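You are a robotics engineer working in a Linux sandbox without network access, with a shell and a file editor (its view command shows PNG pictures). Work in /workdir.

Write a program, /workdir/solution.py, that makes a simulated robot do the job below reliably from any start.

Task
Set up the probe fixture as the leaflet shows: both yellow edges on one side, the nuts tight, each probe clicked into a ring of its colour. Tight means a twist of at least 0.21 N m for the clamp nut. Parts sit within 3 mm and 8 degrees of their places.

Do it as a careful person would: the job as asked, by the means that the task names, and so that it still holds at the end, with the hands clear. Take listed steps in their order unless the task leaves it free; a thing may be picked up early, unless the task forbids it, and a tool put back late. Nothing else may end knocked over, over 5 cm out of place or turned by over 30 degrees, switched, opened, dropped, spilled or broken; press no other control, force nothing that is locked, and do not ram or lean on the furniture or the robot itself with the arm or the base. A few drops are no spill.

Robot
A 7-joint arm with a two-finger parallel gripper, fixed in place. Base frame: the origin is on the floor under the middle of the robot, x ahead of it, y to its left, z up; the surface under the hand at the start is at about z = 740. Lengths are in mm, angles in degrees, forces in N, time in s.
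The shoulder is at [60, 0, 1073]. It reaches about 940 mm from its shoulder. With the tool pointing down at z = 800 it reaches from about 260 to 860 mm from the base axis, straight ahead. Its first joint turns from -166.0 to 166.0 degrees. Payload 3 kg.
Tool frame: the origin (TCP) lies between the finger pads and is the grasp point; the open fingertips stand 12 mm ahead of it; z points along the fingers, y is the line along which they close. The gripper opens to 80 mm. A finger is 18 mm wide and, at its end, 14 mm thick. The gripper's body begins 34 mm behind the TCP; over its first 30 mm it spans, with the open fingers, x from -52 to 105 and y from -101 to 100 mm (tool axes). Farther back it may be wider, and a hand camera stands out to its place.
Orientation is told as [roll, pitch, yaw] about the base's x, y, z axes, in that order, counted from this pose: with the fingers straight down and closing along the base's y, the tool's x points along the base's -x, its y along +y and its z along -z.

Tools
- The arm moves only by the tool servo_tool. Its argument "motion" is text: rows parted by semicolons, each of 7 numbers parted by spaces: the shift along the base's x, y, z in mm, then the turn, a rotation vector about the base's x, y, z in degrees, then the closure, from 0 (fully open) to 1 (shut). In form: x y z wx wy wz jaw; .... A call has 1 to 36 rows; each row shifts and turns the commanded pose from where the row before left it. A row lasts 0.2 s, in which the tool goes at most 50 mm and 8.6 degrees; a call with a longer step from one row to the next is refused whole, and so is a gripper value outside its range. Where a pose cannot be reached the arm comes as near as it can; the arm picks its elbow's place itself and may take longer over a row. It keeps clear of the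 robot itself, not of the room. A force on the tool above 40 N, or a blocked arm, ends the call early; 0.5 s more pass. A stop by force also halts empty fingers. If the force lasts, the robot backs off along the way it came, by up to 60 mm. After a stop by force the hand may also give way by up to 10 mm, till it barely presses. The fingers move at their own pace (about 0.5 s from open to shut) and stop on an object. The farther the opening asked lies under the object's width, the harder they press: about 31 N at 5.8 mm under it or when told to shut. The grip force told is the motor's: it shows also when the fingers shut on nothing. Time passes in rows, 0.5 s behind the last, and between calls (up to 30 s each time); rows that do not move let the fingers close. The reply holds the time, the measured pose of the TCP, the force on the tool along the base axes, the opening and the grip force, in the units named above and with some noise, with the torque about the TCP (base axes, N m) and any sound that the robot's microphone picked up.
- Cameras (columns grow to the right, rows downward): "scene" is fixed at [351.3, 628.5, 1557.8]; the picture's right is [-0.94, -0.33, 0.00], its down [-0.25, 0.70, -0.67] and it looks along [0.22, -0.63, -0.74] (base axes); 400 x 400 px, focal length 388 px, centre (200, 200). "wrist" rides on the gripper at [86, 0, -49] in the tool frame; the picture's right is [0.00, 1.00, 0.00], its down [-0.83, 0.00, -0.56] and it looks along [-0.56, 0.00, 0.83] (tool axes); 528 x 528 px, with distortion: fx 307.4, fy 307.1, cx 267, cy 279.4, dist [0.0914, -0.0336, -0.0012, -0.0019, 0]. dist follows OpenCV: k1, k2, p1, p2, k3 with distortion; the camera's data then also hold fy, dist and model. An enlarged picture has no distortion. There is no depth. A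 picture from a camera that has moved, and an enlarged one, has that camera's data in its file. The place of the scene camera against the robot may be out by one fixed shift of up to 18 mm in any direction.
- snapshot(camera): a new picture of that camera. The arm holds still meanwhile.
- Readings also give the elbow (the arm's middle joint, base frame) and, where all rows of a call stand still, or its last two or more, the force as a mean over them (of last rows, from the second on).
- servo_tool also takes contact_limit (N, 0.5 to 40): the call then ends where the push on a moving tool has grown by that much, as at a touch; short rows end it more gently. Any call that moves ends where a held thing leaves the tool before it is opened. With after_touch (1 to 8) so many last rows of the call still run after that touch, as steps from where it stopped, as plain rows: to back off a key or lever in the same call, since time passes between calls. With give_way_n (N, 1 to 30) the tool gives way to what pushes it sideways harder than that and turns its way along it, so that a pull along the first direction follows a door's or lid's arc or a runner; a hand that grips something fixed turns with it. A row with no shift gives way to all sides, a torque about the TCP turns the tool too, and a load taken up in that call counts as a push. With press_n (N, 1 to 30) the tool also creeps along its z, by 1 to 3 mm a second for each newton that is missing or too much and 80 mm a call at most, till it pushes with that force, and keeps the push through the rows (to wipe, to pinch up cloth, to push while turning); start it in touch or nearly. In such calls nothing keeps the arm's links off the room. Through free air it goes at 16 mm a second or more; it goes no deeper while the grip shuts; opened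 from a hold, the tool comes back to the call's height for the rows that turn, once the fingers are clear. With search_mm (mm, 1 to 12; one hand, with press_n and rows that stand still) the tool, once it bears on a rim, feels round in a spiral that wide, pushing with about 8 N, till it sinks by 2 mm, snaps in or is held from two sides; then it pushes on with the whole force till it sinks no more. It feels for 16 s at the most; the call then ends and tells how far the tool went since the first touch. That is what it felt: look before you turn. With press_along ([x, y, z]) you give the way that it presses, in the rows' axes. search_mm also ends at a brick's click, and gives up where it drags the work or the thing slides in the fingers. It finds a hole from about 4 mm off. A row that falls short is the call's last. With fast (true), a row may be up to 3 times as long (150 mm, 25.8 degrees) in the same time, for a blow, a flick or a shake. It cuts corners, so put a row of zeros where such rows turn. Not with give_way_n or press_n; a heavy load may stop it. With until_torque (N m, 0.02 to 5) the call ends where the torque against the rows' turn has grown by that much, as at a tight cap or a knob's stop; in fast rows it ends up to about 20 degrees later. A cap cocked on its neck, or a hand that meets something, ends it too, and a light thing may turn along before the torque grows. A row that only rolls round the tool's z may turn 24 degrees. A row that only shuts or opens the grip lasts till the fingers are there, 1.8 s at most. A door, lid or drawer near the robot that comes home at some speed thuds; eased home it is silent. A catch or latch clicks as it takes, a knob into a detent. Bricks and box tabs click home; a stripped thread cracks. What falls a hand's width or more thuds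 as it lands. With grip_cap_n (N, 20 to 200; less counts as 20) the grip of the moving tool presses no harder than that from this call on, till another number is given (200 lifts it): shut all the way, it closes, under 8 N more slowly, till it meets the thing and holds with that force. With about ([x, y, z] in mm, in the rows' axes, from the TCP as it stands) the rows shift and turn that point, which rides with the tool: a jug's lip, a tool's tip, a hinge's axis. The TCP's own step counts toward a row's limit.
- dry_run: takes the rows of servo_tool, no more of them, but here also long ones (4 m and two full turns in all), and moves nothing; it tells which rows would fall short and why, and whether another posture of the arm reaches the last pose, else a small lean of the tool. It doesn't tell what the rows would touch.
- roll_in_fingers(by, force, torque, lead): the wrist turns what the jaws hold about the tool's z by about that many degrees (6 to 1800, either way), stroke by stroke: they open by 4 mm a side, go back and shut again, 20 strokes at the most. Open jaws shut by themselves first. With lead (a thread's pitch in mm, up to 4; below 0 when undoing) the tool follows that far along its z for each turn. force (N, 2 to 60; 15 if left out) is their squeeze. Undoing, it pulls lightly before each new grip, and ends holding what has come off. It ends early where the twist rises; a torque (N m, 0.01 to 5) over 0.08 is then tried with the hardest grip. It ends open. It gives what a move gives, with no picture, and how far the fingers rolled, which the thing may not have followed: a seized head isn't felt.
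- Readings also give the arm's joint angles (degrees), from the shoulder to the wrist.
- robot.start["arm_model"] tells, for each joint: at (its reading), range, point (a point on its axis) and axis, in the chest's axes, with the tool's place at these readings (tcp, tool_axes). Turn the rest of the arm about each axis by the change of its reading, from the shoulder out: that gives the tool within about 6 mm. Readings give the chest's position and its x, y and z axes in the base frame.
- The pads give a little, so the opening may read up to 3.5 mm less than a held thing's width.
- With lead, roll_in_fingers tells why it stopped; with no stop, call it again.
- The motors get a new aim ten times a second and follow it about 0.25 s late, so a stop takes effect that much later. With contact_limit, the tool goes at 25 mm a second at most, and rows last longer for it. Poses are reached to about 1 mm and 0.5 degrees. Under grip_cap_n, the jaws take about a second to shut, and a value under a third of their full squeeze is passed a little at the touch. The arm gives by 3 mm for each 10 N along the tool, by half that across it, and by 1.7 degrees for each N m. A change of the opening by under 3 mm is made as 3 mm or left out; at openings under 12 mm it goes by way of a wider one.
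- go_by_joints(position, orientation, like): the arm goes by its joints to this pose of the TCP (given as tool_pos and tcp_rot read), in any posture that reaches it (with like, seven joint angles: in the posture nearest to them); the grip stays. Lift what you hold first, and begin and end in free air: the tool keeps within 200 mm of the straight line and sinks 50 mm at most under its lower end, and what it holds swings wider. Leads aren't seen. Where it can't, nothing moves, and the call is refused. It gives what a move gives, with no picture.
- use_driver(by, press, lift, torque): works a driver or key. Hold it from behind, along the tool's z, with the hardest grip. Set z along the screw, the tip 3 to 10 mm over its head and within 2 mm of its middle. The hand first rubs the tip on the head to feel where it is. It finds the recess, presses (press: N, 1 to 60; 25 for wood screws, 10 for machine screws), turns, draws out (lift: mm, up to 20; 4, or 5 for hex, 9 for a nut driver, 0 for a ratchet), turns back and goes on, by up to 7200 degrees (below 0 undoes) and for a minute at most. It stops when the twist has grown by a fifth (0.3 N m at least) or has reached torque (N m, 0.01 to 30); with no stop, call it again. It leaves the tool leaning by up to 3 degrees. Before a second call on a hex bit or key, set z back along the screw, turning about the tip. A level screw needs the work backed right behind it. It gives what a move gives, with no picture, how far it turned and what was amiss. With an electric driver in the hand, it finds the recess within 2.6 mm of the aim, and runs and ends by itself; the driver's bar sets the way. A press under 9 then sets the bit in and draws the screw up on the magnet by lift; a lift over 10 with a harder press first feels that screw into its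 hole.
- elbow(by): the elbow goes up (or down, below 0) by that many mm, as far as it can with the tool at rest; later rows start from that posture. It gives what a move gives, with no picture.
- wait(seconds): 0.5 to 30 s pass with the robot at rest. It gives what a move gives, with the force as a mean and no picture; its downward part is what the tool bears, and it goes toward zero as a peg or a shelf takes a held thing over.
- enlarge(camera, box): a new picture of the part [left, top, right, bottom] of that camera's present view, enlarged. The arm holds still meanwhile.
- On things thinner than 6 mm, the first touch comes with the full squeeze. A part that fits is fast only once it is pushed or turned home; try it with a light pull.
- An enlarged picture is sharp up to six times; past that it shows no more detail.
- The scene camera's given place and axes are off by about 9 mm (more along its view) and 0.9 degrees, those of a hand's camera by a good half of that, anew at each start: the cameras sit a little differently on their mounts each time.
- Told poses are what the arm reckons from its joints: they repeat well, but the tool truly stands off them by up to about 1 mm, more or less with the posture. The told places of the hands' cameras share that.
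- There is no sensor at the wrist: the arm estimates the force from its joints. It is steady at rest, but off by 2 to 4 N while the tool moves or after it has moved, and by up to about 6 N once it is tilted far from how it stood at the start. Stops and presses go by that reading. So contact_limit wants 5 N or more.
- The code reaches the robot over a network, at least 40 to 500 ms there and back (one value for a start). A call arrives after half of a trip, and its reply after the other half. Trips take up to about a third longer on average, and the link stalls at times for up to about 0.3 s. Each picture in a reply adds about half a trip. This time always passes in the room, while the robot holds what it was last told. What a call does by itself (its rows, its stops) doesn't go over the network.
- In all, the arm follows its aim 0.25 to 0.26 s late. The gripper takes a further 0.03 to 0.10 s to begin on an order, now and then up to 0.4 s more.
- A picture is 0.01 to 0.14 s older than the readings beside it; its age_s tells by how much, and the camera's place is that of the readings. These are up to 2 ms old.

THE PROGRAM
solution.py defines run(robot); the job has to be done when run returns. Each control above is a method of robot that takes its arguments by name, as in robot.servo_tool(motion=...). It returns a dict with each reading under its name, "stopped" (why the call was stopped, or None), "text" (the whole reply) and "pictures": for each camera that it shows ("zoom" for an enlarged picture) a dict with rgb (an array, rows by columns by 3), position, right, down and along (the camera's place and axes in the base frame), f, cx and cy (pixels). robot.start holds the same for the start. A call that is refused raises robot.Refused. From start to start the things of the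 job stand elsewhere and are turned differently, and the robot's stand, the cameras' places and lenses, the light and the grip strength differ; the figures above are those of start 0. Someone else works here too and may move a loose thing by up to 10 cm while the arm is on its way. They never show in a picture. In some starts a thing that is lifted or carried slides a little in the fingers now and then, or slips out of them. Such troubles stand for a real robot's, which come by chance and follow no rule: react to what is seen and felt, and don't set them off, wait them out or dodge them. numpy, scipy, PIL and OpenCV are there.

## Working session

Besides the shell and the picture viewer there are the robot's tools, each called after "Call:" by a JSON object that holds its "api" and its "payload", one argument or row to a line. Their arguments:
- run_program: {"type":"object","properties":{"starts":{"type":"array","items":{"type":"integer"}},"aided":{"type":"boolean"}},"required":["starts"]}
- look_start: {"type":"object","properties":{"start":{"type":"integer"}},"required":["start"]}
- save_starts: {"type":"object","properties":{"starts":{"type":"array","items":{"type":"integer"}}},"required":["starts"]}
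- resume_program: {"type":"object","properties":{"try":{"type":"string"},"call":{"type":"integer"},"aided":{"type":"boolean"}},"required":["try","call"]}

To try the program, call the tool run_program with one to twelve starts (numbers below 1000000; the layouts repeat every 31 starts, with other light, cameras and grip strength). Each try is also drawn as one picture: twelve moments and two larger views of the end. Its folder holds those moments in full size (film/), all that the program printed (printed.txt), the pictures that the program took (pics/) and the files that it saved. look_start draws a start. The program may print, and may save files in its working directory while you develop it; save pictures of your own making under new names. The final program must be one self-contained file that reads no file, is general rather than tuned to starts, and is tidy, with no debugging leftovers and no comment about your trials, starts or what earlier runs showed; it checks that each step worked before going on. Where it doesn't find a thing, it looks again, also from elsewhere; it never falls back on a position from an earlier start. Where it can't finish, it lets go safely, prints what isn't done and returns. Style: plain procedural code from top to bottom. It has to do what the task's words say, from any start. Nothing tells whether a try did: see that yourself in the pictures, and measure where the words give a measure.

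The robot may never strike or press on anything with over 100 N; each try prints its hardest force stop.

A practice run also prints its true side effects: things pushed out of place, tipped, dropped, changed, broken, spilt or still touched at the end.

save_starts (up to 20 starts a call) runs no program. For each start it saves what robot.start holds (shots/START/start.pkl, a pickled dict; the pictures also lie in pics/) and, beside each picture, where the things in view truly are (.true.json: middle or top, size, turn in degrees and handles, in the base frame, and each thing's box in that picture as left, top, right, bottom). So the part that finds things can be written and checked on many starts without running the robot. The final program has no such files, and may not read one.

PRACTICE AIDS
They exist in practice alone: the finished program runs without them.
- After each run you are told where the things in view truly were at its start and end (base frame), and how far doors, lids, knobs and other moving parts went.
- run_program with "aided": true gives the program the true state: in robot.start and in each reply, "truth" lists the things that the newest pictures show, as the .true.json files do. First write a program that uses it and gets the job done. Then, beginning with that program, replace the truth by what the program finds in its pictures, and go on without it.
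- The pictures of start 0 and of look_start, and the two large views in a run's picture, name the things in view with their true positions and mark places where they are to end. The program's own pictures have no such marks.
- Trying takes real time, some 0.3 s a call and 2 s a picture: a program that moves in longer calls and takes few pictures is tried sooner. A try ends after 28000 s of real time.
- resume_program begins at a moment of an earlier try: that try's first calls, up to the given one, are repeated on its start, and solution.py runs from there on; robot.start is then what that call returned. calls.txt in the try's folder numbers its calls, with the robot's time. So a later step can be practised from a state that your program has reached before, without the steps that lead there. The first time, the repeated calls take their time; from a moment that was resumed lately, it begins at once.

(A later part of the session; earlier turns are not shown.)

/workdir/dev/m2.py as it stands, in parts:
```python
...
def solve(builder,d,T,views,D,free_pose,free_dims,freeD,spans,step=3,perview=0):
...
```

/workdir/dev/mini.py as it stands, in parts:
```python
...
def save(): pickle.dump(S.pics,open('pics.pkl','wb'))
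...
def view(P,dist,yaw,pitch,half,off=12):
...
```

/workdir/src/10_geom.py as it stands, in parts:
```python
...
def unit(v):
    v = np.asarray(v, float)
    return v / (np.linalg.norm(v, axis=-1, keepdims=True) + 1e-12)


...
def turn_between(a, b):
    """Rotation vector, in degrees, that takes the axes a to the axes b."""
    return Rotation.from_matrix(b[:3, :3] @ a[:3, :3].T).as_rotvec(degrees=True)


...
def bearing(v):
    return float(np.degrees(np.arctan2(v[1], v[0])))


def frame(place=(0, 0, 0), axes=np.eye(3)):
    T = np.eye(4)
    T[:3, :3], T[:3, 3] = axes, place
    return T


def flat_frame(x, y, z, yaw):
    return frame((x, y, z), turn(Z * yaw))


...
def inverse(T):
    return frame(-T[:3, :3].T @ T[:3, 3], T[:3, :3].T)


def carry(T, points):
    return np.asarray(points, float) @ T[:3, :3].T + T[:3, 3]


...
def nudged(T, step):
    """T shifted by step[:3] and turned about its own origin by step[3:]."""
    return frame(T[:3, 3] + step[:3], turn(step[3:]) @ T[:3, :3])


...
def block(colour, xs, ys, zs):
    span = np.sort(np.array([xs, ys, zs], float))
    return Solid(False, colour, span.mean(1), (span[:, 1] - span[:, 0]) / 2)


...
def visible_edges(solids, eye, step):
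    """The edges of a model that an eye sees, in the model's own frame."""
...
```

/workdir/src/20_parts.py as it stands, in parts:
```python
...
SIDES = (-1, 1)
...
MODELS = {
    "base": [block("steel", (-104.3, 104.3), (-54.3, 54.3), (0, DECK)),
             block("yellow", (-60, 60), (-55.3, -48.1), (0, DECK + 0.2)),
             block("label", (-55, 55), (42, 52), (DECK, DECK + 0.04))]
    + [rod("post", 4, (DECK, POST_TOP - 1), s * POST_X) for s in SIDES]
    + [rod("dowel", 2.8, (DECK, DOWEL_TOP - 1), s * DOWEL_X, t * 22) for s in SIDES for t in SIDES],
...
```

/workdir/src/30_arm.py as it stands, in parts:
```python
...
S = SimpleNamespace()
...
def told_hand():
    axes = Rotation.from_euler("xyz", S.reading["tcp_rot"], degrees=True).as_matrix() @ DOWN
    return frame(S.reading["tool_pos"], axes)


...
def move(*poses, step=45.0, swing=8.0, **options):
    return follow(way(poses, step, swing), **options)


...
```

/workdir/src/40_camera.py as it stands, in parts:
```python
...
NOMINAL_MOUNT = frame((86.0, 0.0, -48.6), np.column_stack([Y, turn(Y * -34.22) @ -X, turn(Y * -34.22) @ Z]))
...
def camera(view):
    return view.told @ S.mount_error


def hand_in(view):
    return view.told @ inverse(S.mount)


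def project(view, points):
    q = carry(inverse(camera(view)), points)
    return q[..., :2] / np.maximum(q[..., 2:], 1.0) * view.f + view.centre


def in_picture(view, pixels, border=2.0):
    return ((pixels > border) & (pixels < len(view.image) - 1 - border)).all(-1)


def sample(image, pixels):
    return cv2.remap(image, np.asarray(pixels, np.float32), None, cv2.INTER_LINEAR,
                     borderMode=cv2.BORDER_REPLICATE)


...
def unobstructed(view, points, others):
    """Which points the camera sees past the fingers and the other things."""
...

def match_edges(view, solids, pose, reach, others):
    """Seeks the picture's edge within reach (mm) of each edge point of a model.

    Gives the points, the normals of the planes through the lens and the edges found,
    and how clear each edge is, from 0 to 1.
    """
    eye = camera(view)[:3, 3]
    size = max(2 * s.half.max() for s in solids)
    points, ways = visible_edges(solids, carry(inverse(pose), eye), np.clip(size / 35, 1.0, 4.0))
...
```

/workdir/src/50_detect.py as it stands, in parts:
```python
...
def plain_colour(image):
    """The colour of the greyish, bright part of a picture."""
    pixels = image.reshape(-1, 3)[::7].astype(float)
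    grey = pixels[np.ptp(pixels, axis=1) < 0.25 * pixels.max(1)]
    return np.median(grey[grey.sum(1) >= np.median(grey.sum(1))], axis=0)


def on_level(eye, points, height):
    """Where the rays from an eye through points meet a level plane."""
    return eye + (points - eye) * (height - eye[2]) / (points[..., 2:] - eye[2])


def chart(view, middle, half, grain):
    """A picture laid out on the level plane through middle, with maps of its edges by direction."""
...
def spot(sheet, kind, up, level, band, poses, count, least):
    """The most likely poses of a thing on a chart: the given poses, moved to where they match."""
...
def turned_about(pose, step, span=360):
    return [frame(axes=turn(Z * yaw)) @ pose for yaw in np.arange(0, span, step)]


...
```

```bash
cd /workdir && cat > dev/lib.py <<'EOF'
import pickle,json,time,glob,sys,os
src=''.join(open(m).read() for m in sorted(glob.glob('/workdir/src/*.py')))
exec(src)
from PIL import Image
np.set_printoptions(suppress=True,precision=2,linewidth=160)
def init():
    S.shoulder=np.array([60,0,1073.]); S.table=740.; S.signatures={}; S.mount=NOMINAL_MOUNT; S.mount_error=np.eye(4); S.reading_offset=np.zeros(6)
init()
def load(path):
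    d=pickle.load(open(path,'rb'))
    V=[]
    for v in d['views']:
        v=SimpleNamespace(**v); v.raw=v.image; v.image=cv2.GaussianBlur(v.raw.astype(np.float32),(0,0),0.9); V.append(v)
    d['views']=V
    return d
def draw(view,items,scale=2,step=2.0,img=None):
    im=cv2.resize(view.raw,None,fx=scale,fy=scale,interpolation=cv2.INTER_CUBIC) if img is None else img
    eye=camera(view)[:3,3]
    for it in items:
        kind,pose=it[:2]; col=it[2] if len(it)>2 else (255,0,255)
        p,_=visible_edges(MODELS[kind],carry(inverse(pose),eye),step)
        for q in (project(view,carry(pose,p))+0.5)*scale-0.5:
            if 0<=q[0]<im.shape[1] and 0<=q[1]<im.shape[0]: im[int(round(q[1])):int(round(q[1]))+1,int(round(q[0])):int(round(q[0]))+1]=col
    return im
def montage(ims,cols,out,size=None):
    if size: ims=[cv2.resize(i,(size,size),interpolation=cv2.INTER_AREA) for i in ims]
    while len(ims)%cols: ims.append(np.zeros_like(ims[0]))
    Image.fromarray(np.vstack([np.hstack(ims[i:i+cols]) for i in range(0,len(ims),cols)])).save(out)
EOF
cat > dev/t2.py <<'EOF'
exec(open('/workdir/dev/lib.py').read())
d=load('/workdir/runs/009_start4/data.pkl')
for t in d['truth']: print(t)
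print(d['B'],d['D'])
S.mount_error=d['D']
montage([draw(v,[('base',d['B'])]) for v in d['views'] if v.tag=='base'],2,'m.png',800)
EOF
python dev/t2.py; for s in 1 4 6 9 11 12 13 20 21 25 26 28; do cat runs/009_start$s/printed.txt | head -5; done
```

```text
{'name': 'nest jaw', 'centre': [110.0, 774.0, 758.0], 'size': [34.0, 74.0, 20.0], 'yaw': -46.0, 'tilt': 0, 'foot_top_z': [748.0, 768.0]}
{'name': 'spacer tube', 'centre': [204.0, 852.0, 783.0], 'size': [18.0, 18.0, 70.0], 'yaw': -119.0, 'tilt': 0, 'foot_top_z': [748.0, 818.0]}
{'name': 'nest jaw', 'centre': [159.0, 727.0, 758.0], 'size': [34.0, 74.0, 20.0], 'yaw': -40.0, 'tilt': 0, 'foot_top_z': [748.0, 768.0]}
{'name': 'spacer tube', 'centre': [357.0, 721.0, 775.0], 'size': [18.0, 18.0, 70.0], 'yaw': 46.0, 'tilt': 0, 'foot_top_z': [740.0, 810.0]}
{'name': 'master unit', 'centre': [268.0, 674.0, 777.0], 'size': [88.0, 56.0, 58.0], 'yaw': -70.0, 'tilt': 0, 'foot_top_z': [748.0, 806.0]}
{'name': 'probe plate', 'centre': [286.0, 847.0, 765.0], 'size': [200.0, 56.0, 10.0], 'yaw': -43.0, 'tilt': 0, 'foot_top_z': [760.0, 770.0]}
{'name': 'clamp nut', 'centre': [787.0, 400.0, 756.0], 'size': [28.0, 28.0, 17.0], 'yaw': 74.0, 'tilt': 0, 'foot_top_z': [748.0, 765.0]}
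{'name': 'clamp nut', 'centre': [674.0, 444.0, 756.0], 'size': [28.0, 28.0, 17.0], 'yaw': -151.0, 'tilt': 0, 'foot_top_z': [748.0, 765.0]}
{'name': 'brown probe', 'centre': [660.0, 355.0, 754.0], 'size': [12.0, 12.0, 45.0], 'yaw': 17.0, 'tilt': 90, 'foot_top_z': [746.0, 761.0]}
{'name': 'black probe', 'centre': [451.0, 375.0, 746.0], 'size': [12.0, 12.0, 45.0], 'yaw': 121.0, 'tilt': 90, 'foot_top_z': [740.0, 752.0]}
{'name': 'grey probe', 'centre': [622.0, 310.0, 754.0], 'size': [12.0, 12.0, 45.0], 'yaw': 86.0, 'tilt': 90, 'foot_top_z': [746.0, 761.0]}
{'name': 'brown probe', 'centre': [638.0, 210.0, 754.0], 'size': [12.0, 12.0, 45.0], 'yaw': 13.0, 'tilt': 90, 'foot_top_z': [748.0, 760.0]}
{'name': 'black probe', 'centre': [754.0, 279.0, 754.0], 'size': [12.0, 12.0, 45.0], 'yaw': 30.0, 'tilt': 90, 'foot_top_z': [746.0, 761.0]}
{'name': 'grey probe', 'centre': [619.0, 246.0, 754.0], 'size': [12.0, 12.0, 45.0], 'yaw': 139.0, 'tilt': 90, 'foot_top_z': [746.0, 761.0]}
{'name': 'red probe', 'centre': [659.0, 269.0, 754.0], 'size': [12.0, 12.0, 45.0], 'yaw': 64.0, 'tilt': 90, 'foot_top_z': [746.0, 761.0]}
{'name': 'blue probe', 'centre': [699.0, 312.0, 754.0], 'size': [12.0, 12.0, 45.0], 'yaw': 87.0, 'tilt': 90, 'foot_top_z': [746.0, 761.0]}
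[[  0.72   0.7    0.   416.77]
 [ -0.7    0.72   0.   524.48]
 [  0.     0.     1.   745.51]
 [  0.     0.     0.     1.  ]] [[ 1.    0.01  0.    0.18]
 [-0.01  1.    0.02  3.8 ]
 [-0.   -0.02  1.   -2.05]
 [ 0.    0.    0.    1.  ]]
heading -12 [(0.64, array([623., -78.]), -88), (0.39, array([625., -44.]), -96)]
[618.8 -77.4 738.7] -89.43500721987917 0.24263541259302707 [-2.72 -2.11  3.68] [ 0.45 -0.15 -0.37]
heading 38 [(0.62, array([412., 524.]), -44), (0.24, array([337., 448.]), 136)]
[416.8 524.5 745.5] -44.192241016435524 0.5127553511302068 [ 0.18  3.8  -2.05] [-1.07  0.26 -0.83]
heading -16 [(0.65, array([619., -75.]), -88), (0.27, array([619.,   0.]), -88)]
[621.7 -75.  740.4] -90.26901326214755 0.3844378678724789 [ 1.24 -2.5   4.76] [-0.33  0.37 -0.48]
heading -59 [(0.65, array([ 450., -420.]), -136), (0.28, array([ 399., -468.]), -136)]
[ 455.9 -419.2  742. ] -135.13820825446368 0.44146071286588356 [ 1.3   4.16 -1.54] [-0.39  0.01  0.12]
heading -10 [(0.58, array([627.,  20.]), -88), (0.27, array([626., -46.]), -92)]
[621.6  25.6 742.2] -89.19158395450083 0.35745650116930694 [ 3.43 -4.51 -1.57] [-0.05 -0.04 -0.2 ]
heading 37 [(0.54, array([411., 528.]), -44), (0.22, array([330., 461.]), 132)]
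[417.2 528.2 743.7] -45.45154588750696 0.3509882223949026 [-2.27  2.51  5.83] [-0.4  -0.31  0.1 ]
heading 3 [(0.62, array([622., 139.]), -88), (0.24, array([616.,  53.]), -96)]
[621.3 131.3 746.3] -89.83353141891557 0.3394890024387637 [-1.97  1.64  3.41] [ 0.44 -0.37  0.17]
heading -9 [(0.6, array([611.,  31.]), -88), (0.24, array([611., -47.]), -88)]
[614.5  28.3 739.5] -89.54874853090904 0.374086370915253 [ 2.35 -3.69  9.67] [-0.69  0.06 -0.71]
heading 4 [(0.22, array([ 627., -159.]), -176), (0.21, array([ 585., -213.]), 96)]
heading 39 [(0.12, array([684., 389.]), 92), (0.11, array([681., 404.]), 92)]
heading -31 [(0.16, array([ 565., -220.]), 92), (0.15, array([ 565., -232.]), 92)]
heading 74 []
heading -66 []
heading -9 [(0.6, array([625.,  24.]), -88), (0.25, array([625., -45.]), -88)]
[619.7  26.4 741.4] -90.00979634349544 0.5865759314361452 [-0.82  0.53 -3.46] [0.5  0.06 0.02]
heading 41 [(0.59, array([525., 414.]), -44), (0.26, array([570., 366.]), -48)]
[526.1 416.2 738.5] -44.530600266930904 0.28563006267490165 [-3.7  -0.42  3.65] [0.03 0.37 0.15]
heading -20 [(0.61, array([616., -77.]), -88), (0.26, array([ 616., -155.]), -88)]
[620.2 -76.3 745.6] -90.49830363389712 0.3092935585025849 [ 0.1  -0.56  3.88] [-1.58  0.64  1.28]
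```

View /workdir/m.png

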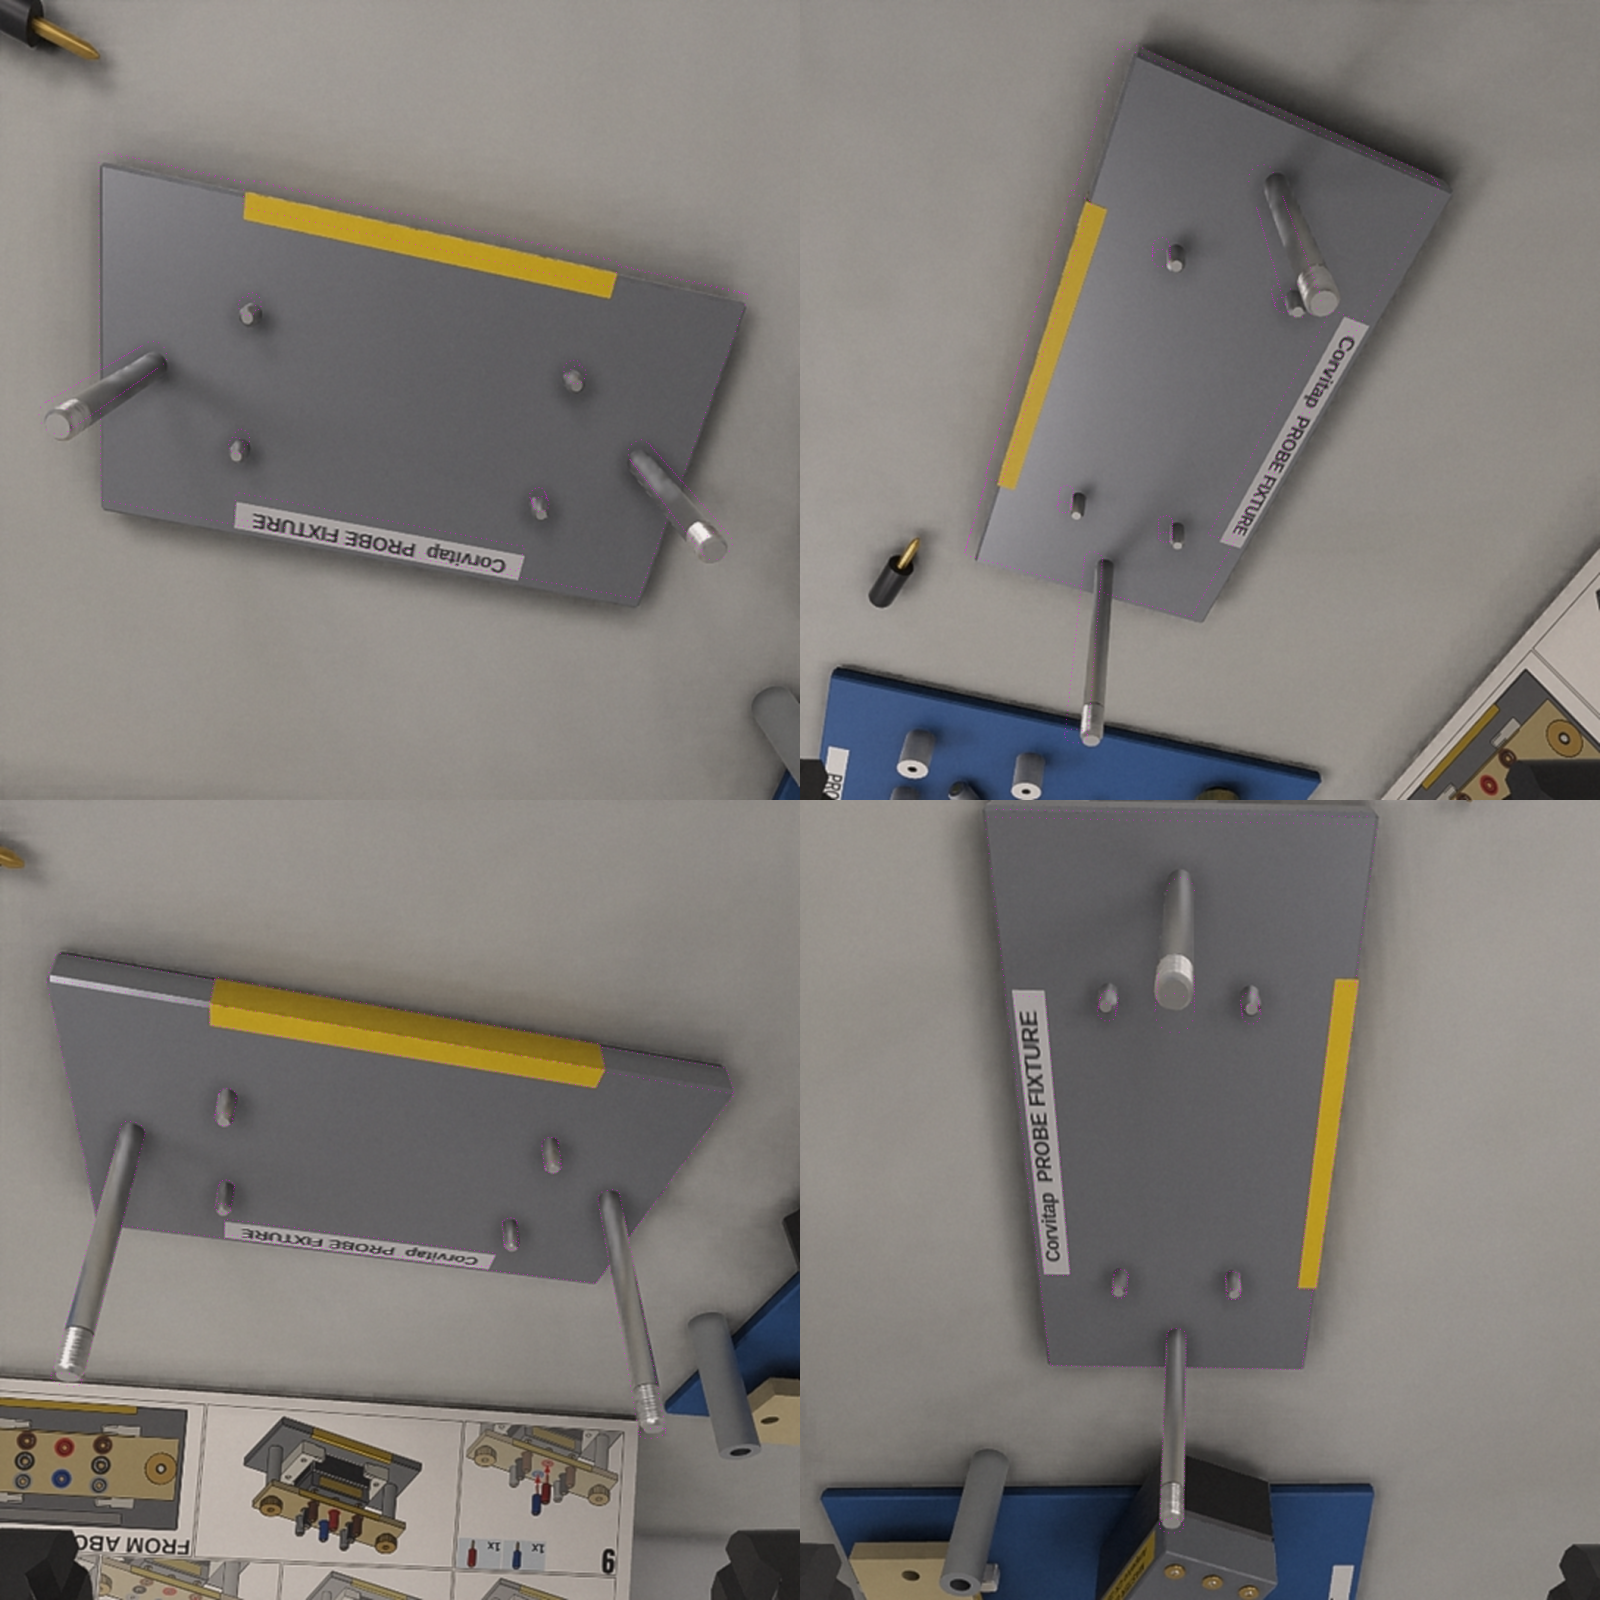

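```bash
cd /workdir && python - <<'EOF'
s=open('src/40_camera.py').read()
old=s[s.index('def match_edges'):]
new='''def edge_maps(image):
    """Twelve maps of how strongly edges of each direction show in a picture."""
    down, right = (cv2.Sobel(image, cv2.CV_32F, k, 1 - k) / 4 for k in (0, 1))
    cos2, sin2 = np.sum(down ** 2 - right ** 2, -1), np.sum(2 * down * right, -1)
    power = np.hypot(cos2, sin2) + 1e-6
    strength = power / (power + 12.0 ** 2)
    agree = [np.maximum((cos2 * np.cos(a) + sin2 * np.sin(a)) / power, 0) for a in np.arange(12) * np.pi / 6]
    return [(strength * a ** 2).astype(np.float32) for a in agree]


def edge_bin(along):
    """Which of the twelve maps holds edges that run this way (rows, columns)."""
    return np.round(np.arctan2(along[:, 0], -along[:, 1]) * 12 / np.pi).astype(int) % 12


def best_shift(view, pixels, along, roam):
    """The shift of an outline, up to roam pixels, that lays it best on the picture's edges."""
    shrink = min(1.0, 8 / roam)
    small = cv2.resize(view.image, None, fx=shrink, fy=shrink, interpolation=cv2.INTER_AREA)
    cells = np.round((pixels[:, ::-1] + 0.5) * shrink - 0.5).astype(int).clip(0, len(small) - 1)
    maps = np.pad(np.array(edge_maps(small)), ((0, 0), (8, 8), (8, 8)))
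    score = sum(maps[k, i:i + 17, j:j + 17] for k, (i, j) in zip(edge_bin(along[:, ::-1]), cells))
    away = np.hypot(*np.mgrid[-8:9, -8:9]) / (roam * shrink)
    score = cv2.GaussianBlur(score, (0, 0), 0.7) * (1 - 0.15 * away ** 2) * (away < 1.2)
    return (np.array(np.unravel_index(score.argmax(), score.shape))[::-1] - 8) / shrink


def match_edges(view, solids, pose, reach, others, roam):
    """Seeks the picture's edge within reach (mm) of each edge point of a model.

    The whole outline is first shifted by up to roam (mm). Gives the points, the normals of the planes
    through the lens and the edges found, and how clear each edge is, from 0 to 1.
    """
    eye = camera(view)[:3, 3]
    size = max(2 * s.half.max() for s in solids)
    points, ways = visible_edges(solids, carry(inverse(pose), eye), np.clip(size / 35, 1.0, 4.0))
    world = carry(pose, points)
    scale = view.f / np.linalg.norm(carry(pose, solids[0].middle) - eye)
    span = np.clip(reach * scale, 2.0, 45.0)
    pixels = project(view, world)
    seen = in_picture(view, pixels, 4) & unobstructed(view, world, others)
    if seen.sum() < 8:
        return np.zeros((0, 3)), np.zeros((0, 3)), np.zeros(0)
    points, pixels = points[seen], pixels[seen]
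    along = unit(project(view, carry(pose, points + 0.1 * ways[seen])) - pixels)
    if roam:
        pixels = pixels + best_shift(view, pixels, along, roam * scale)
    across = along[:, ::-1] * [1, -1]
    offsets = np.arange(-span - 2, span + 2.1, 0.5)
    line = pixels[:, None] + across[:, None] * offsets[:, None]
    profile = np.mean([sample(view.image, line + k * along[:, None]) for k in (-2, 0, 2)], 0)
    slope = np.linalg.norm(profile[:, 4:] - profile[:, :-4], axis=2)
    offsets = offsets[2:-2]
    peak = (slope[:, 1:-1] >= slope[:, 2:]) & (slope[:, 1:-1] > slope[:, :-2])
    merit = peak * np.sqrt(np.minimum(slope[:, 1:-1], 120)) * np.exp(-(offsets[1:-1] / span) ** 2)
    best, row = merit.argmax(1) + 1, np.arange(len(points))
    before, top, after = (slope[row, best + k] for k in (-1, 0, 1))
    offset = offsets[best] + 0.25 * np.clip((before - after) / np.minimum(before - 2 * top + after, -1e-6), -1, 1)
    found = (pixels + across * offset[:, None] - view.centre) / view.f
    normals = unit(np.column_stack([across, -np.sum(across * found, 1)])) @ camera(view)[:3, :3].T
    return points, normals, np.clip((top - 4) / 14, 0, 1) * (merit.max(1) > 0)


def fit(kind, pose, views, slack, reaches, others=(), roam=0.0, calibrate=False):
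    """Moves a model till its edges lie on those in the pictures.

    slack tells how far the pose may be out: three shifts and three turns, in the world's axes
    or as a 6 x n matrix of ways to move. Gives the pose and the share of the edges that were met.
    """
    solids = MODELS[kind]
    middle = frame(solids[0].middle)
    pose = pose @ middle
    ways = np.diag(slack) if np.ndim(slack) == 1 else np.asarray(slack)
    count = ways.shape[1]
    mount_ways = np.diag([4, 4, 4, 0.5, 0.5, 0.5]) * calibrate
    moved = np.zeros(count + 6)
    for reach in reaches:
        matches = [match_edges(view, solids, pose @ inverse(middle), reach, list(others), roam) for view in views]
        clear = np.concatenate([m[2] for m in matches])
        if len(clear) < 8:
            return pose @ inverse(middle), 0.0
        for bound in np.array([1, 0.3, 0, 0, 0]) * roam + 0.15 + reach / 4:
            misses, slopes = [], []
            for view, (points, normals, _) in zip(views, matches):
                world, lens = carry(pose, points - middle[:3, 3]), camera(view)
                misses.append(np.sum((world - lens[:3, 3]) * normals, 1))
                of_thing = np.hstack([normals, np.radians(np.cross(world - pose[:3, 3], normals))])
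                of_lens = -np.hstack([normals @ lens[:3, :3],
                                      np.radians(np.cross(world - lens[:3, 3], normals)) @ lens[:3, :3]])
                slopes.append(np.hstack([of_thing @ ways, of_lens @ mount_ways]))
            miss, slope = np.concatenate(misses), np.vstack(slopes)
            weight = clear / (1 + (miss / bound) ** 2)
            step = -np.linalg.solve(slope.T @ (slope * weight[:, None]) + np.eye(count + 6),
                                    slope.T @ (miss * weight) + moved)
            moved += step
            pose = nudged(pose, ways @ step[:count])
            S.mount_error = S.mount_error @ nudged(np.eye(4), mount_ways @ step[count:])
        roam = 0.0
    grain = max(np.linalg.norm(pose[:3, 3] - view.told[:3, 3]) / view.f for view in views)
    met = np.minimum(2 * clear, 1) * np.exp(-(miss / (0.5 + 0.6 * grain)) ** 4)
    return pose @ inverse(middle), float(met.mean())
'''
open('src/40_camera.py','w').write(s.replace(old,new))
EOF
cat > dev/t2.py <<'EOF'
exec(open('/workdir/dev/lib.py').read())
ims=[]
for st in (1,4,6,9,11,12,13,20,25,26,28):
    d=load(f'/workdir/runs/009_start{st}/data.pkl'); init()
    ov=[v for v in d['views'] if v.tag=='over'][-1]
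    S.table_colour=plain_colour(ov.image)
    c=on_level(ov.told[:3,3],carry(ov.told,[0,-20,100]),752)
    f=spot(chart(ov,c,360,3.),'base',Z,12,1,turned_about(frame(Z*740),4),2,.1)
    B,sc=fit('base',f[0][1],[ov],[8,8,.1,0,0,3],[5,3,2])
    V=[v for v in d['views'] if v.tag=='base']
    t=time.time()
    B,sc=fit('base',B,V,[8,8,5,0,0,2],[3,2],roam=18,calibrate=True)
    B,sc=fit('base',B,V,[8,8,5,0,0,2],[2,1.5,1,1],roam=5,calibrate=True)
    tr=[t for t in json.load(open(glob.glob(f'/workdir/shots/{st}/pics/*scene.true.json')[0])) if 'base' in t['name']] if 0 else ''
    print(st,B[:3,3].round(1),round(bearing(B[:3,0]),2),round(sc,2),S.mount_error[:3,3].round(2),turn_between(np.eye(4),S.mount_error).round(2),round(time.time()-t,2),tr)
    for v in V:
        P,s2=fit('base',B,[v],[1,1,1,.1,.1,.1],[1,1])
        print('   ',(P[:3,3]-B[:3,3]).round(2),round(s2,2),end='')
    print()
    d2=pickle.load(open(f'/workdir/runs/009_start{st}/data.pkl','rb')); d2['B']=B; d2['D']=S.mount_error; pickle.dump(d2,open(f'/workdir/runs/009_start{st}/data.pkl','wb'))
EOF
python dev/t2.py
```

```text
1 [617.9 -75.6 742. ] -90.09 0.51 [ 1.02  0.81 -1.26] [ 0.72 -0.35  0.  ] 0.31 
    [-0.38 -0.99  1.9 ] 0.73    [-0.76  0.43  1.73] 0.82    [-1.55 -0.28  1.66] 0.82    [ 0.75  0.23 -1.27] 0.46
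4 [419.3 526.5 741.6] -46.1 0.26 [4.53 4.92 3.94] [-1.59 -0.59 -1.58] 0.27 
    [ 0.17  0.14 -0.08] 0.29    [-0.12 -0.16  0.49] 0.26    [-0.47 -0.63  0.77] 0.33    [-0.17  0.11  0.1 ] 0.24
6 [623.1 -75.  746.5] -89.99 0.28 [ 3.53 -3.67 -2.5 ] [-1.38 -0.36 -0.43] 0.28 
    [ 0.54 -0.2  -0.81] 0.69    [-0.36 -0.39  0.41] 0.78    [-0.75  0.3  -0.26] 0.61    [-1.41  0.02  0.97] 0.56
9 [ 457.1 -419.2  740.4] -134.25 0.4 [-0.49  0.18 -1.15] [-0.95  0.76 -1.34] 0.27 
    [ 0.29 -0.66 -0.32] 0.46    [-0.26  0.29  1.12] 0.7    [0.26 0.01 0.22] 0.61    [0.79 0.26 0.53] 0.46
11 [620.6  26.7 743.6] -90.36 0.26 [ 5.51 -4.68 -2.59] [ 0.37 -0.19 -0.5 ] 0.37 
    [-0.71  0.02 -0.46] 0.48    [-0.84  0.85  1.12] 0.43    [-1.02 -1.16 -0.03] 0.49    [0.66 0.36 0.23] 0.32
12 [418.8 526.9 744. ] -44.66 0.37 [-1.24  4.19  7.43] [-0.2  -0.1  -0.59] 0.3 
    [ 0.61 -0.    0.4 ] 0.67    [0.28 0.11 1.62] 0.74    [-0.03 -0.61  1.3 ] 0.76    [ 0.37 -0.25  0.97] 0.71
13 [620.6 128.2 742.5] -90.03 0.39 [-0.9  -1.16  3.09] [ 0.54 -0.48 -1.34] 0.28 
    [-0.32 -0.21  0.73] 0.41    [ 0.52 -0.51  0.22] 0.43    [-0.82 -0.02  0.37] 0.52    [ 0.05 -0.04 -0.42] 0.36
20 [619.1  25.3 742.7] -90.06 0.31 [0.72 2.7  9.11] [-0.45 -0.11 -0.42] 0.27 
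    [-0.11  0.39  1.8 ] 0.69    [ 1.19  0.1  -1.01] 0.63    [-0.24  0.    1.11] 0.68    [-1.05 -0.84  2.13] 0.6
25 [619.4  27.2 740.1] -90.13 0.19 [ 2.76 -3.83 -3.43] [-0.26 -0.3  -0.62] 0.28 
    [ 0.28 -0.04 -0.11] 0.66    [ 1.2  -0.16 -0.36] 0.52    [-0.33  0.38  0.51] 0.71    [-0.48 -0.32  1.34] 0.51
26 [527.4 421.6 742.7] -45.33 0.21 [-3.26  1.65  1.52] [-1.46  0.35  1.26] 0.36 
    [ 0.37  0.14 -0.58] 0.35    [-1.02 -1.14  0.08] 0.39    [0.4  0.97 0.01] 0.42    [-0.15 -0.79  0.12] 0.25
28 [619.7 -76.5 743.2] -89.31 0.38 [-0.83  1.37  6.59] [0.13 0.46 0.12] 0.27 
    [-0.8  -0.69  1.56] 0.6    [-1.06 -0.23 -0.98] 0.47    [-0.8  -0.73  0.77] 0.7    [ 0.82  0.1  -0.02] 0.34
```

```bash
cd /workdir && cat dev/mini.py | head -40; head -c 1500 runs/009_start4/calls.txt; cat runs/009_start4/pics/003_zoom.json; cat > dev/t3.py <<'EOF'
exec(open('/workdir/dev/lib.py').read())
TB={1:(620,-75,-90),6:(620,-75,-90),11:(620,25,-90),25:(620,25,-90),13:(620,125,-90),4:(414,526,-45)}
for st in (1,6,11,25):
    d=load(f'/workdir/runs/009_start{st}/data.pkl'); init()
    B=flat_frame(*TB[st][:2],740,TB[st][2])
    for v in [v for v in d['views'] if v.tag=='base']:
        P=B
        for roam in (18,6,3): P,s2=fit('base',P,[v],[8,8,8,1,1,1],[3,2,1.5,1],roam=roam)
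        D=inverse(v.told)@B@inverse(P)@v.told
        print(st,D[:3,3].round(2),turn_between(np.eye(4),D).round(2),round(s2,2),'told hand vs cam',(hand_in(v)[:3,3]-v.told_hand[:3,3]).round(2),turn_between(hand_in(v),v.told_hand).round(2))
EOF
python dev/t3.py
```

```text
import numpy as np, cv2, pickle
from scipy.spatial.transform import Rotation as Rot
R0=np.diag([-1.,1,-1])
def rot_of(r): return Rot.from_euler('xyz',r['tcp_rot'],degrees=True).as_matrix()@R0
def rv(v): return Rot.from_rotvec(v,degrees=True).as_matrix()
def ori(yaw=0,pitch=0,roll=0): return Rot.from_euler('xyz',[roll,pitch,yaw],degrees=True).as_matrix()@R0
class A: pass
S=A()
def init(robot):
    S.robot=robot; S.r=robot.start; S.jaw=0; S.pics=[]
def go(p,R=None,jaw=None,step=45,turn=8,**kw):
    p0=np.array(S.r['tool_pos']); Ra=rot_of(S.r)
    if R is None: R=Ra
    if jaw is not None: S.jaw=jaw
    d=np.array(p,float)-p0; w=Rot.from_matrix(R@Ra.T).as_rotvec(degrees=True)
    n=max(1,int(np.ceil(max(np.linalg.norm(d)/step,np.linalg.norm(w)/turn))))
    S.r=S.robot.servo_tool(motion=';'.join(['%.3f %.3f %.3f %.4f %.4f %.4f %.4f'%(*(d/n),*(w/n),S.jaw)]*n),**kw)
    return S.r
def snap(box=None,cam='wrist'):
    r=S.robot.snapshot(camera=cam) if box is None else S.robot.enlarge(camera=cam,box=[int(b) for b in box])
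    pic=list(r['pictures'].values())[0]
    if 'tool_pos' in r: S.r=r
    pic=dict(pic); pic['tool_pos']=S.r['tool_pos']; pic['tcp_rot']=S.r['tcp_rot']; pic['width']=S.r['gripper_width']; pic['joints']=S.r['joint angles']
    S.pics.append(pic)
    return pic
def proj(pic,P):
    d=np.array(P,float)-pic['position']
    z=d@pic['along']
    return np.array([pic['cx']+pic['f']*(d@pic['right'])/z,pic['cy']+pic['f']*(d@pic['down'])/z])
def save(): pickle.dump(S.pics,open('pics.pkl','wb'))
def brief(r): return ' '.join(f"{k}={r[k]}" for k in ('t','tool_pos','tcp_rot','contact_force','gripper_width','finger_force','stopped'))
CAM=np.array([86,0,-49.]); ALONG=np.array([-0.5628,0,0.8266])
def view(P,dist,yaw,pitch,half,off=12):
    R=ori(yaw,pitch)
    a=np.radians(34.25-off)
    ray=np.array([-np.sin(a),0,np.cos(a)])
    p=np.array(P,float)-R@(CAM+ray*dist)
    go(p,R)
    R=rot_of(S.r); c=np.array(S.r['tool_pos'])+R@CAM
    w=S.robot.start['pictures']['wrist']
1 1.9 s servo_tool
2 2.0 s enlarge
3 4.7 s servo_tool
4 4.9 s enlarge
5 7.8 s servo_tool
6 8.0 s enlarge
7 11.3 s servo_tool
8 11.4 s enlarge
9 14.7 s servo_tool
10 14.8 s enlarge
11 16.0 s servo_tool
12 19.1 s servo_tool
13 19.3 s enlarge
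14 20.9 s servo_tool
15 21.0 s enlarge
16 22.5 s servo_tool
17 22.7 s enlarge
18 23.9 s servo_tool
19 24.1 s enlarge
20 27.0 s servo_tool
21 27.1 s enlarge
22 28.8 s servo_tool
23 29.0 s enlarge
24 30.7 s servo_tool
25 30.8 s enlarge
26 32.2 s servo_tool
27 32.4 s enlarge
1 [ 3.93 -0.7   4.09] [ 0.6  -0.38 -0.24] 0.75 told hand vs cam [-1.48 -0.42  0.21] [0.05 0.12 0.03]
1 [ 4.44 -3.72  2.38] [ 0.37 -0.41 -0.44] 0.83 told hand vs cam [-1.52 -0.25 -0.07] [0.05 0.11 0.05]
1 [ 2.99 -1.67  3.96] [ 0.45 -0.42 -0.28] 0.83 told hand vs cam [-1.56 -0.08 -0.22] [ 0.06 -0.02  0.04]
1 [-0.6  -1.06  3.59] [ 0.36 -0.01 -0.33] 0.63 told hand vs cam [-1.54 -0.22 -0.31] [-0.    0.05  0.11]
6 [ 4.59 -4.43  1.38] [-0.43 -0.78  0.09] 0.77 told hand vs cam [ 1.23 -0.69 -0.42] [-0.04  0.04 -0.09]
6 [ 0.6  -5.97  1.62] [-0.95 -0.37  0.15] 0.83 told hand vs cam [ 1.16 -0.6   0.01] [-0.03  0.   -0.18]
6 [ 2.43 -5.7   0.37] [-0.54 -0.41  0.11] 0.85 told hand vs cam [ 0.86 -0.86  0.07] [-0.08  0.03  0.03]
6 [ 2.16 -5.94  2.48] [-0.87  0.04  0.35] 0.66 told hand vs cam [ 0.66 -0.64 -0.07] [0.02 0.05 0.04]
11 [ 8.04 -4.73 -1.14] [ 0.48 -0.6  -0.18] 0.75 told hand vs cam [0.35 0.47 0.42] [0.02 0.16 0.04]
11 [ 6.82 -5.15 -0.5 ] [ 0.05 -0.36 -0.15] 0.79 told hand vs cam [0.36 0.96 0.15] [-0.02  0.02  0.09]
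11 [ 6.69 -5.49 -1.91] [ 0.43 -0.42 -0.1 ] 0.83 told hand vs cam [0.3  1.1  0.13] [0.01 0.04 0.02]
11 [ 7.52 -4.53 -0.92] [ 0.53 -0.1  -0.  ] 0.69 told hand vs cam [ 0.61  1.03 -0.14] [-0.05 -0.08  0.06]
25 [-1.51  0.7  -1.91] [ 0.54 -0.1  -0.08] 0.73 told hand vs cam [ 0.2   1.52 -0.74] [-0.13 -0.09 -0.04]
25 [-2.72 -0.91 -0.63] [0.13 0.35 0.05] 0.78 told hand vs cam [ 0.4   1.25 -0.16] [-0.12 -0.07 -0.11]
25 [-2.94 -0.59 -1.95] [ 0.49  0.25 -0.06] 0.81 told hand vs cam [ 0.33  0.67 -0.2 ] [-0.09 -0.1   0.11]
25 [-2.58  0.36 -2.12] [0.79 0.36 0.02] 0.63 told hand vs cam [ 0.44  0.98 -0.43] [-0.07 -0.09  0.05]cat: runs/009_start4/pics/003_zoom.json: No such file or directory
```

```bash
cd /workdir && python - <<'EOF'
s=open('src/40_camera.py').read()
s=s.replace("""-np.sum(across * found, 1)])) @ camera(view)[:3, :3].T""","""-np.sum(across * found, 1)]))""")
s=s.replace("""                world, lens = carry(pose, points - middle[:3, 3]), camera(view)
""","""                world, lens = carry(pose, points - middle[:3, 3]), camera(view)
                normals = normals @ lens[:3, :3].T
""")
open('src/40_camera.py','w').write(s)
EOF
python dev/t2.py
```

```text
1 [618.3 -75.7 740.4] -90.19 0.73 [ 0.63 -1.75  2.31] [ 0.55 -0.07 -0.09] 0.38 
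    [-0.01 -0.3   0.39] 0.73    [-0.05 -0.17 -0.01] 0.81    [ 0.03  0.3  -0.02] 0.82    [ 0.03 -0.9  -0.41] 0.64
4 [420.2 525.2 741.4] -45.02 0.79 [-0.02  5.13  2.88] [-0.27 -0.37 -0.06] 0.27 
    [0.   0.01 0.33] 0.76    [-0.18  0.13 -0.11] 0.79    [ 0.03 -0.    0.  ] 0.84    [ 0.27 -0.35  0.29] 0.79
6 [622.  -75.1 743. ] -89.89 0.77 [ 1.76 -2.69  0.01] [-0.67 -0.22  0.12] 0.26 
    [ 0.05 -0.13 -0.04] 0.75    [-0.01 -0.13 -0.55] 0.84    [-0.18  0.08  0.26] 0.85    [ 0.02 -0.2   0.11] 0.64
9 [ 457.4 -418.9  741.3] -134.99 0.75 [ 1.58  3.84 -1.3 ] [-0.11  0.24  0.03] 0.27 
    [-0.01 -0.03  0.27] 0.74    [ 0.05  0.05 -0.37] 0.78    [-0.07 -0.01  0.07] 0.83    [-0.1  -0.04  0.12] 0.64
11 [621.   26.6 742.2] -90.03 0.76 [ 7.64 -3.46 -2.53] [ 0.33 -0.28 -0.05] 0.26 
    [ 0.01 -0.14  0.45] 0.74    [-0.01  0.01 -0.4 ] 0.8    [-0.17  0.06  0.23] 0.83    [-0.02 -0.24 -0.01] 0.68
12 [419.5 526.6 743.5] -44.81 0.74 [-3.52  2.83  9.14] [-0.23  0.28 -0.31] 0.25 
    [ 0.06 -0.01 -0.05] 0.68    [-0.13  0.07  0.15] 0.73    [-0.1  -0.1   0.19] 0.8    [ 0.05 -0.09 -0.1 ] 0.73
13 [618.4 125.6 741.7] -90.01 0.81 [-1.45 -4.34  5.37] [ 0.39 -1.16 -0.2 ] 0.25 
    [ 0.   -0.03  0.42] 0.79    [-0.04  0.13 -0.08] 0.79    [-0.02 -0.03  0.03] 0.85    [ 0.   -0.65  0.54] 0.8
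20 [619.3  24.5 742.5] -89.92 0.77 [-0.87  1.69 12.23] [-0.35 -0.09 -0.25] 0.26 
    [ 0.01 -0.24  0.73] 0.76    [-0.04  0.05 -0.04] 0.83    [-0.26  0.21  0.29] 0.84    [-0.02 -0.68  0.09] 0.66
25 [620.   26.4 742.4] -89.96 0.73 [-1.48  1.62 -3.16] [ 0.53  0.2  -0.04] 0.25 
    [ 0.    0.08 -0.14] 0.72    [ 0.01  0.32 -0.06] 0.78    [ 0.05 -0.19 -0.07] 0.81    [-0.03  0.28  0.06] 0.62
26 [526.7 421.7 740.8] -44.94 0.7 [-0.26  3.1   4.82] [-0.27  0.43  0.24] 0.26 
    [ 0.11 -0.09  0.23] 0.67    [-0.03 -0.02  0.01] 0.75    [-0.08  0.03  0.04] 0.76    [ 0.2  -0.27  0.22] 0.6
28 [620.2 -75.7 742.5] -89.86 0.73 [ 1.21 -1.18  9.35] [-0.25  0.47  0.1 ] 0.26 
    [ 0.04 -0.07  0.23] 0.72    [-0.03 -0.02 -0.54] 0.76    [-0.19  0.05  0.24] 0.83    [-0.06 -0.33  0.26] 0.62
```

```bash
cd /workdir && cat > dev/t3.py <<'EOF'
exec(open('/workdir/dev/lib.py').read())
P=pickle.load(open('runs/006_start0/pics.pkl','rb'))
print([(i,round(p['width']),round(p['f'])) for i,p in enumerate(P)])
d=load('/workdir/runs/009_start4/data.pkl')
ims=[d['views'][0].raw]+[p['rgb'] for p in P if p['width']<70][:3]
montage([np.clip((i/255.)**0.6*255,0,255).astype(np.uint8) for i in ims],2,'m.png',700)
EOF
python dev/t3.py
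```

```text
[(0, 80, 631), (1, 80, 631), (2, 80, 631), (3, 80, 633), (4, 80, 631), (5, 80, 631), (6, 80, 2428), (7, 80, 3257), (8, 80, 2467), (9, 80, 3257), (10, 80, 1244), (11, 80, 1244), (12, 80, 1235), (13, 80, 919), (14, 80, 924), (15, 80, 924), (16, 80, 589), (17, 80, 580), (18, 80, 578), (19, 80, 1244), (20, 80, 1244), (21, 80, 1235), (22, 80, 580), (23, 80, 584), (24, 80, 582), (25, 80, 2164), (26, 80, 2141), (27, 80, 2169), (28, 80, 2169), (29, 80, 2169), (30, 80, 2169), (31, 80, 1712), (32, 80, 1714), (33, 80, 1730), (34, 80, 580), (35, 80, 582), (36, 80, 582), (37, 80, 307), (38, 40, 307), (39, 12, 307), (40, 0, 307)]
```

View /workdir/m.png

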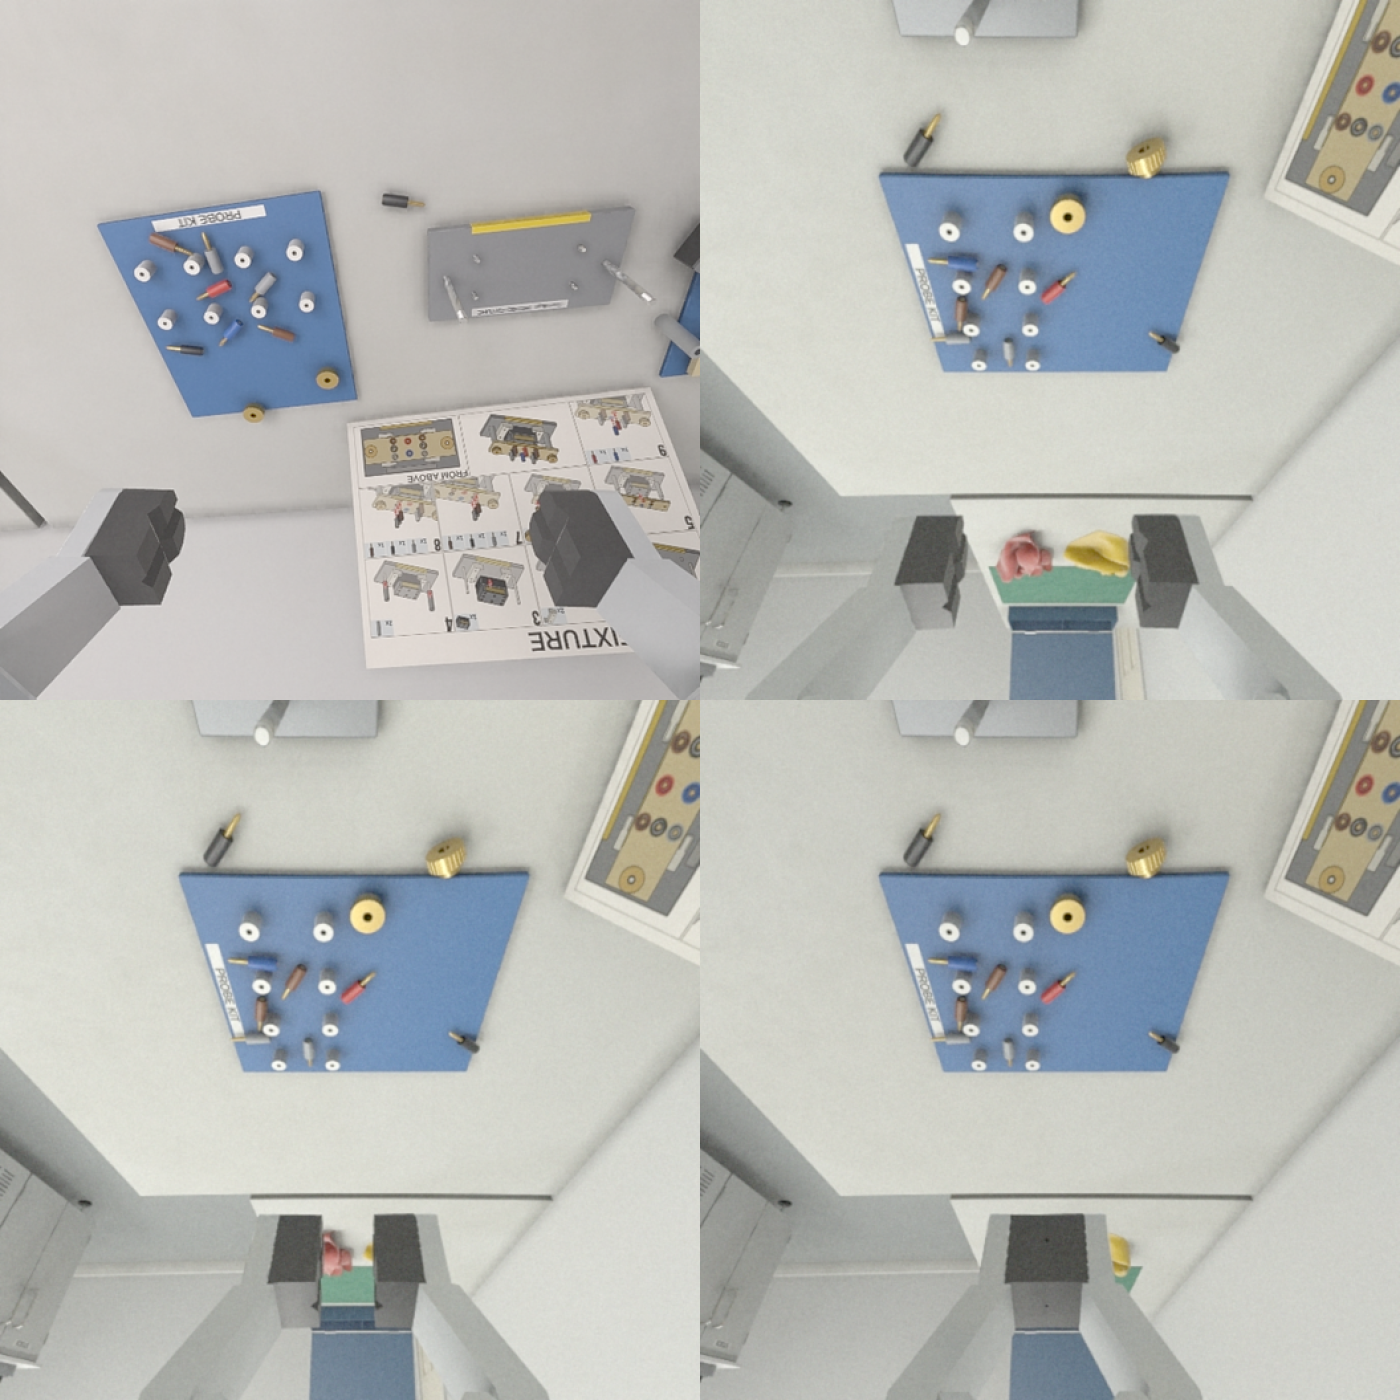

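```bash
cd /workdir && cat > dev/t3.py <<'EOF'
exec(open('/workdir/dev/lib.py').read())
MODELS['pads']=[block('pad',(-9,9),(s*40,s*51),(-6.5,12)) for s in SIDES]
finger_solids=lambda o:[block(None,(500,501),(0,1),(0,1))]
ims=[]
for st in (4,11,20):
    d=load(f'/workdir/runs/009_start{st}/data.pkl'); S.mount_error=d['D']
    v=d['views'][0]
    P=hand_in(v)
    for roam in (8,3): P,sc=fit('pads',P,[v],[4,4,4,0,0,0],[2,1,.7],roam=roam)
    print(st,carry(inverse(hand_in(v)),P[:3,3]),sc)
    v.raw=np.clip((v.raw/255.)**0.6*255,0,255).astype(np.uint8)
    im=draw(v,[('pads',P)],6,.3)
    c=project(v,carry(P,[[0,-48,0],[0,48,0]]))*6
    ims+= [im[int(y)-330:int(y)+330,int(x)-330:int(x)+330] for x,y in c]
montage([ims[i] for i in (0,2,4,1,3,5)],3,'m.png',520)
EOF
python dev/t3.py
```

```text
4 [-2.52  0.45 -0.14] 0.45814803646373903
11 [ 0.31 -0.09  0.82] 0.4620336497069234
20 [-0.03 -0.2  -0.53] 0.4067125124684844
```

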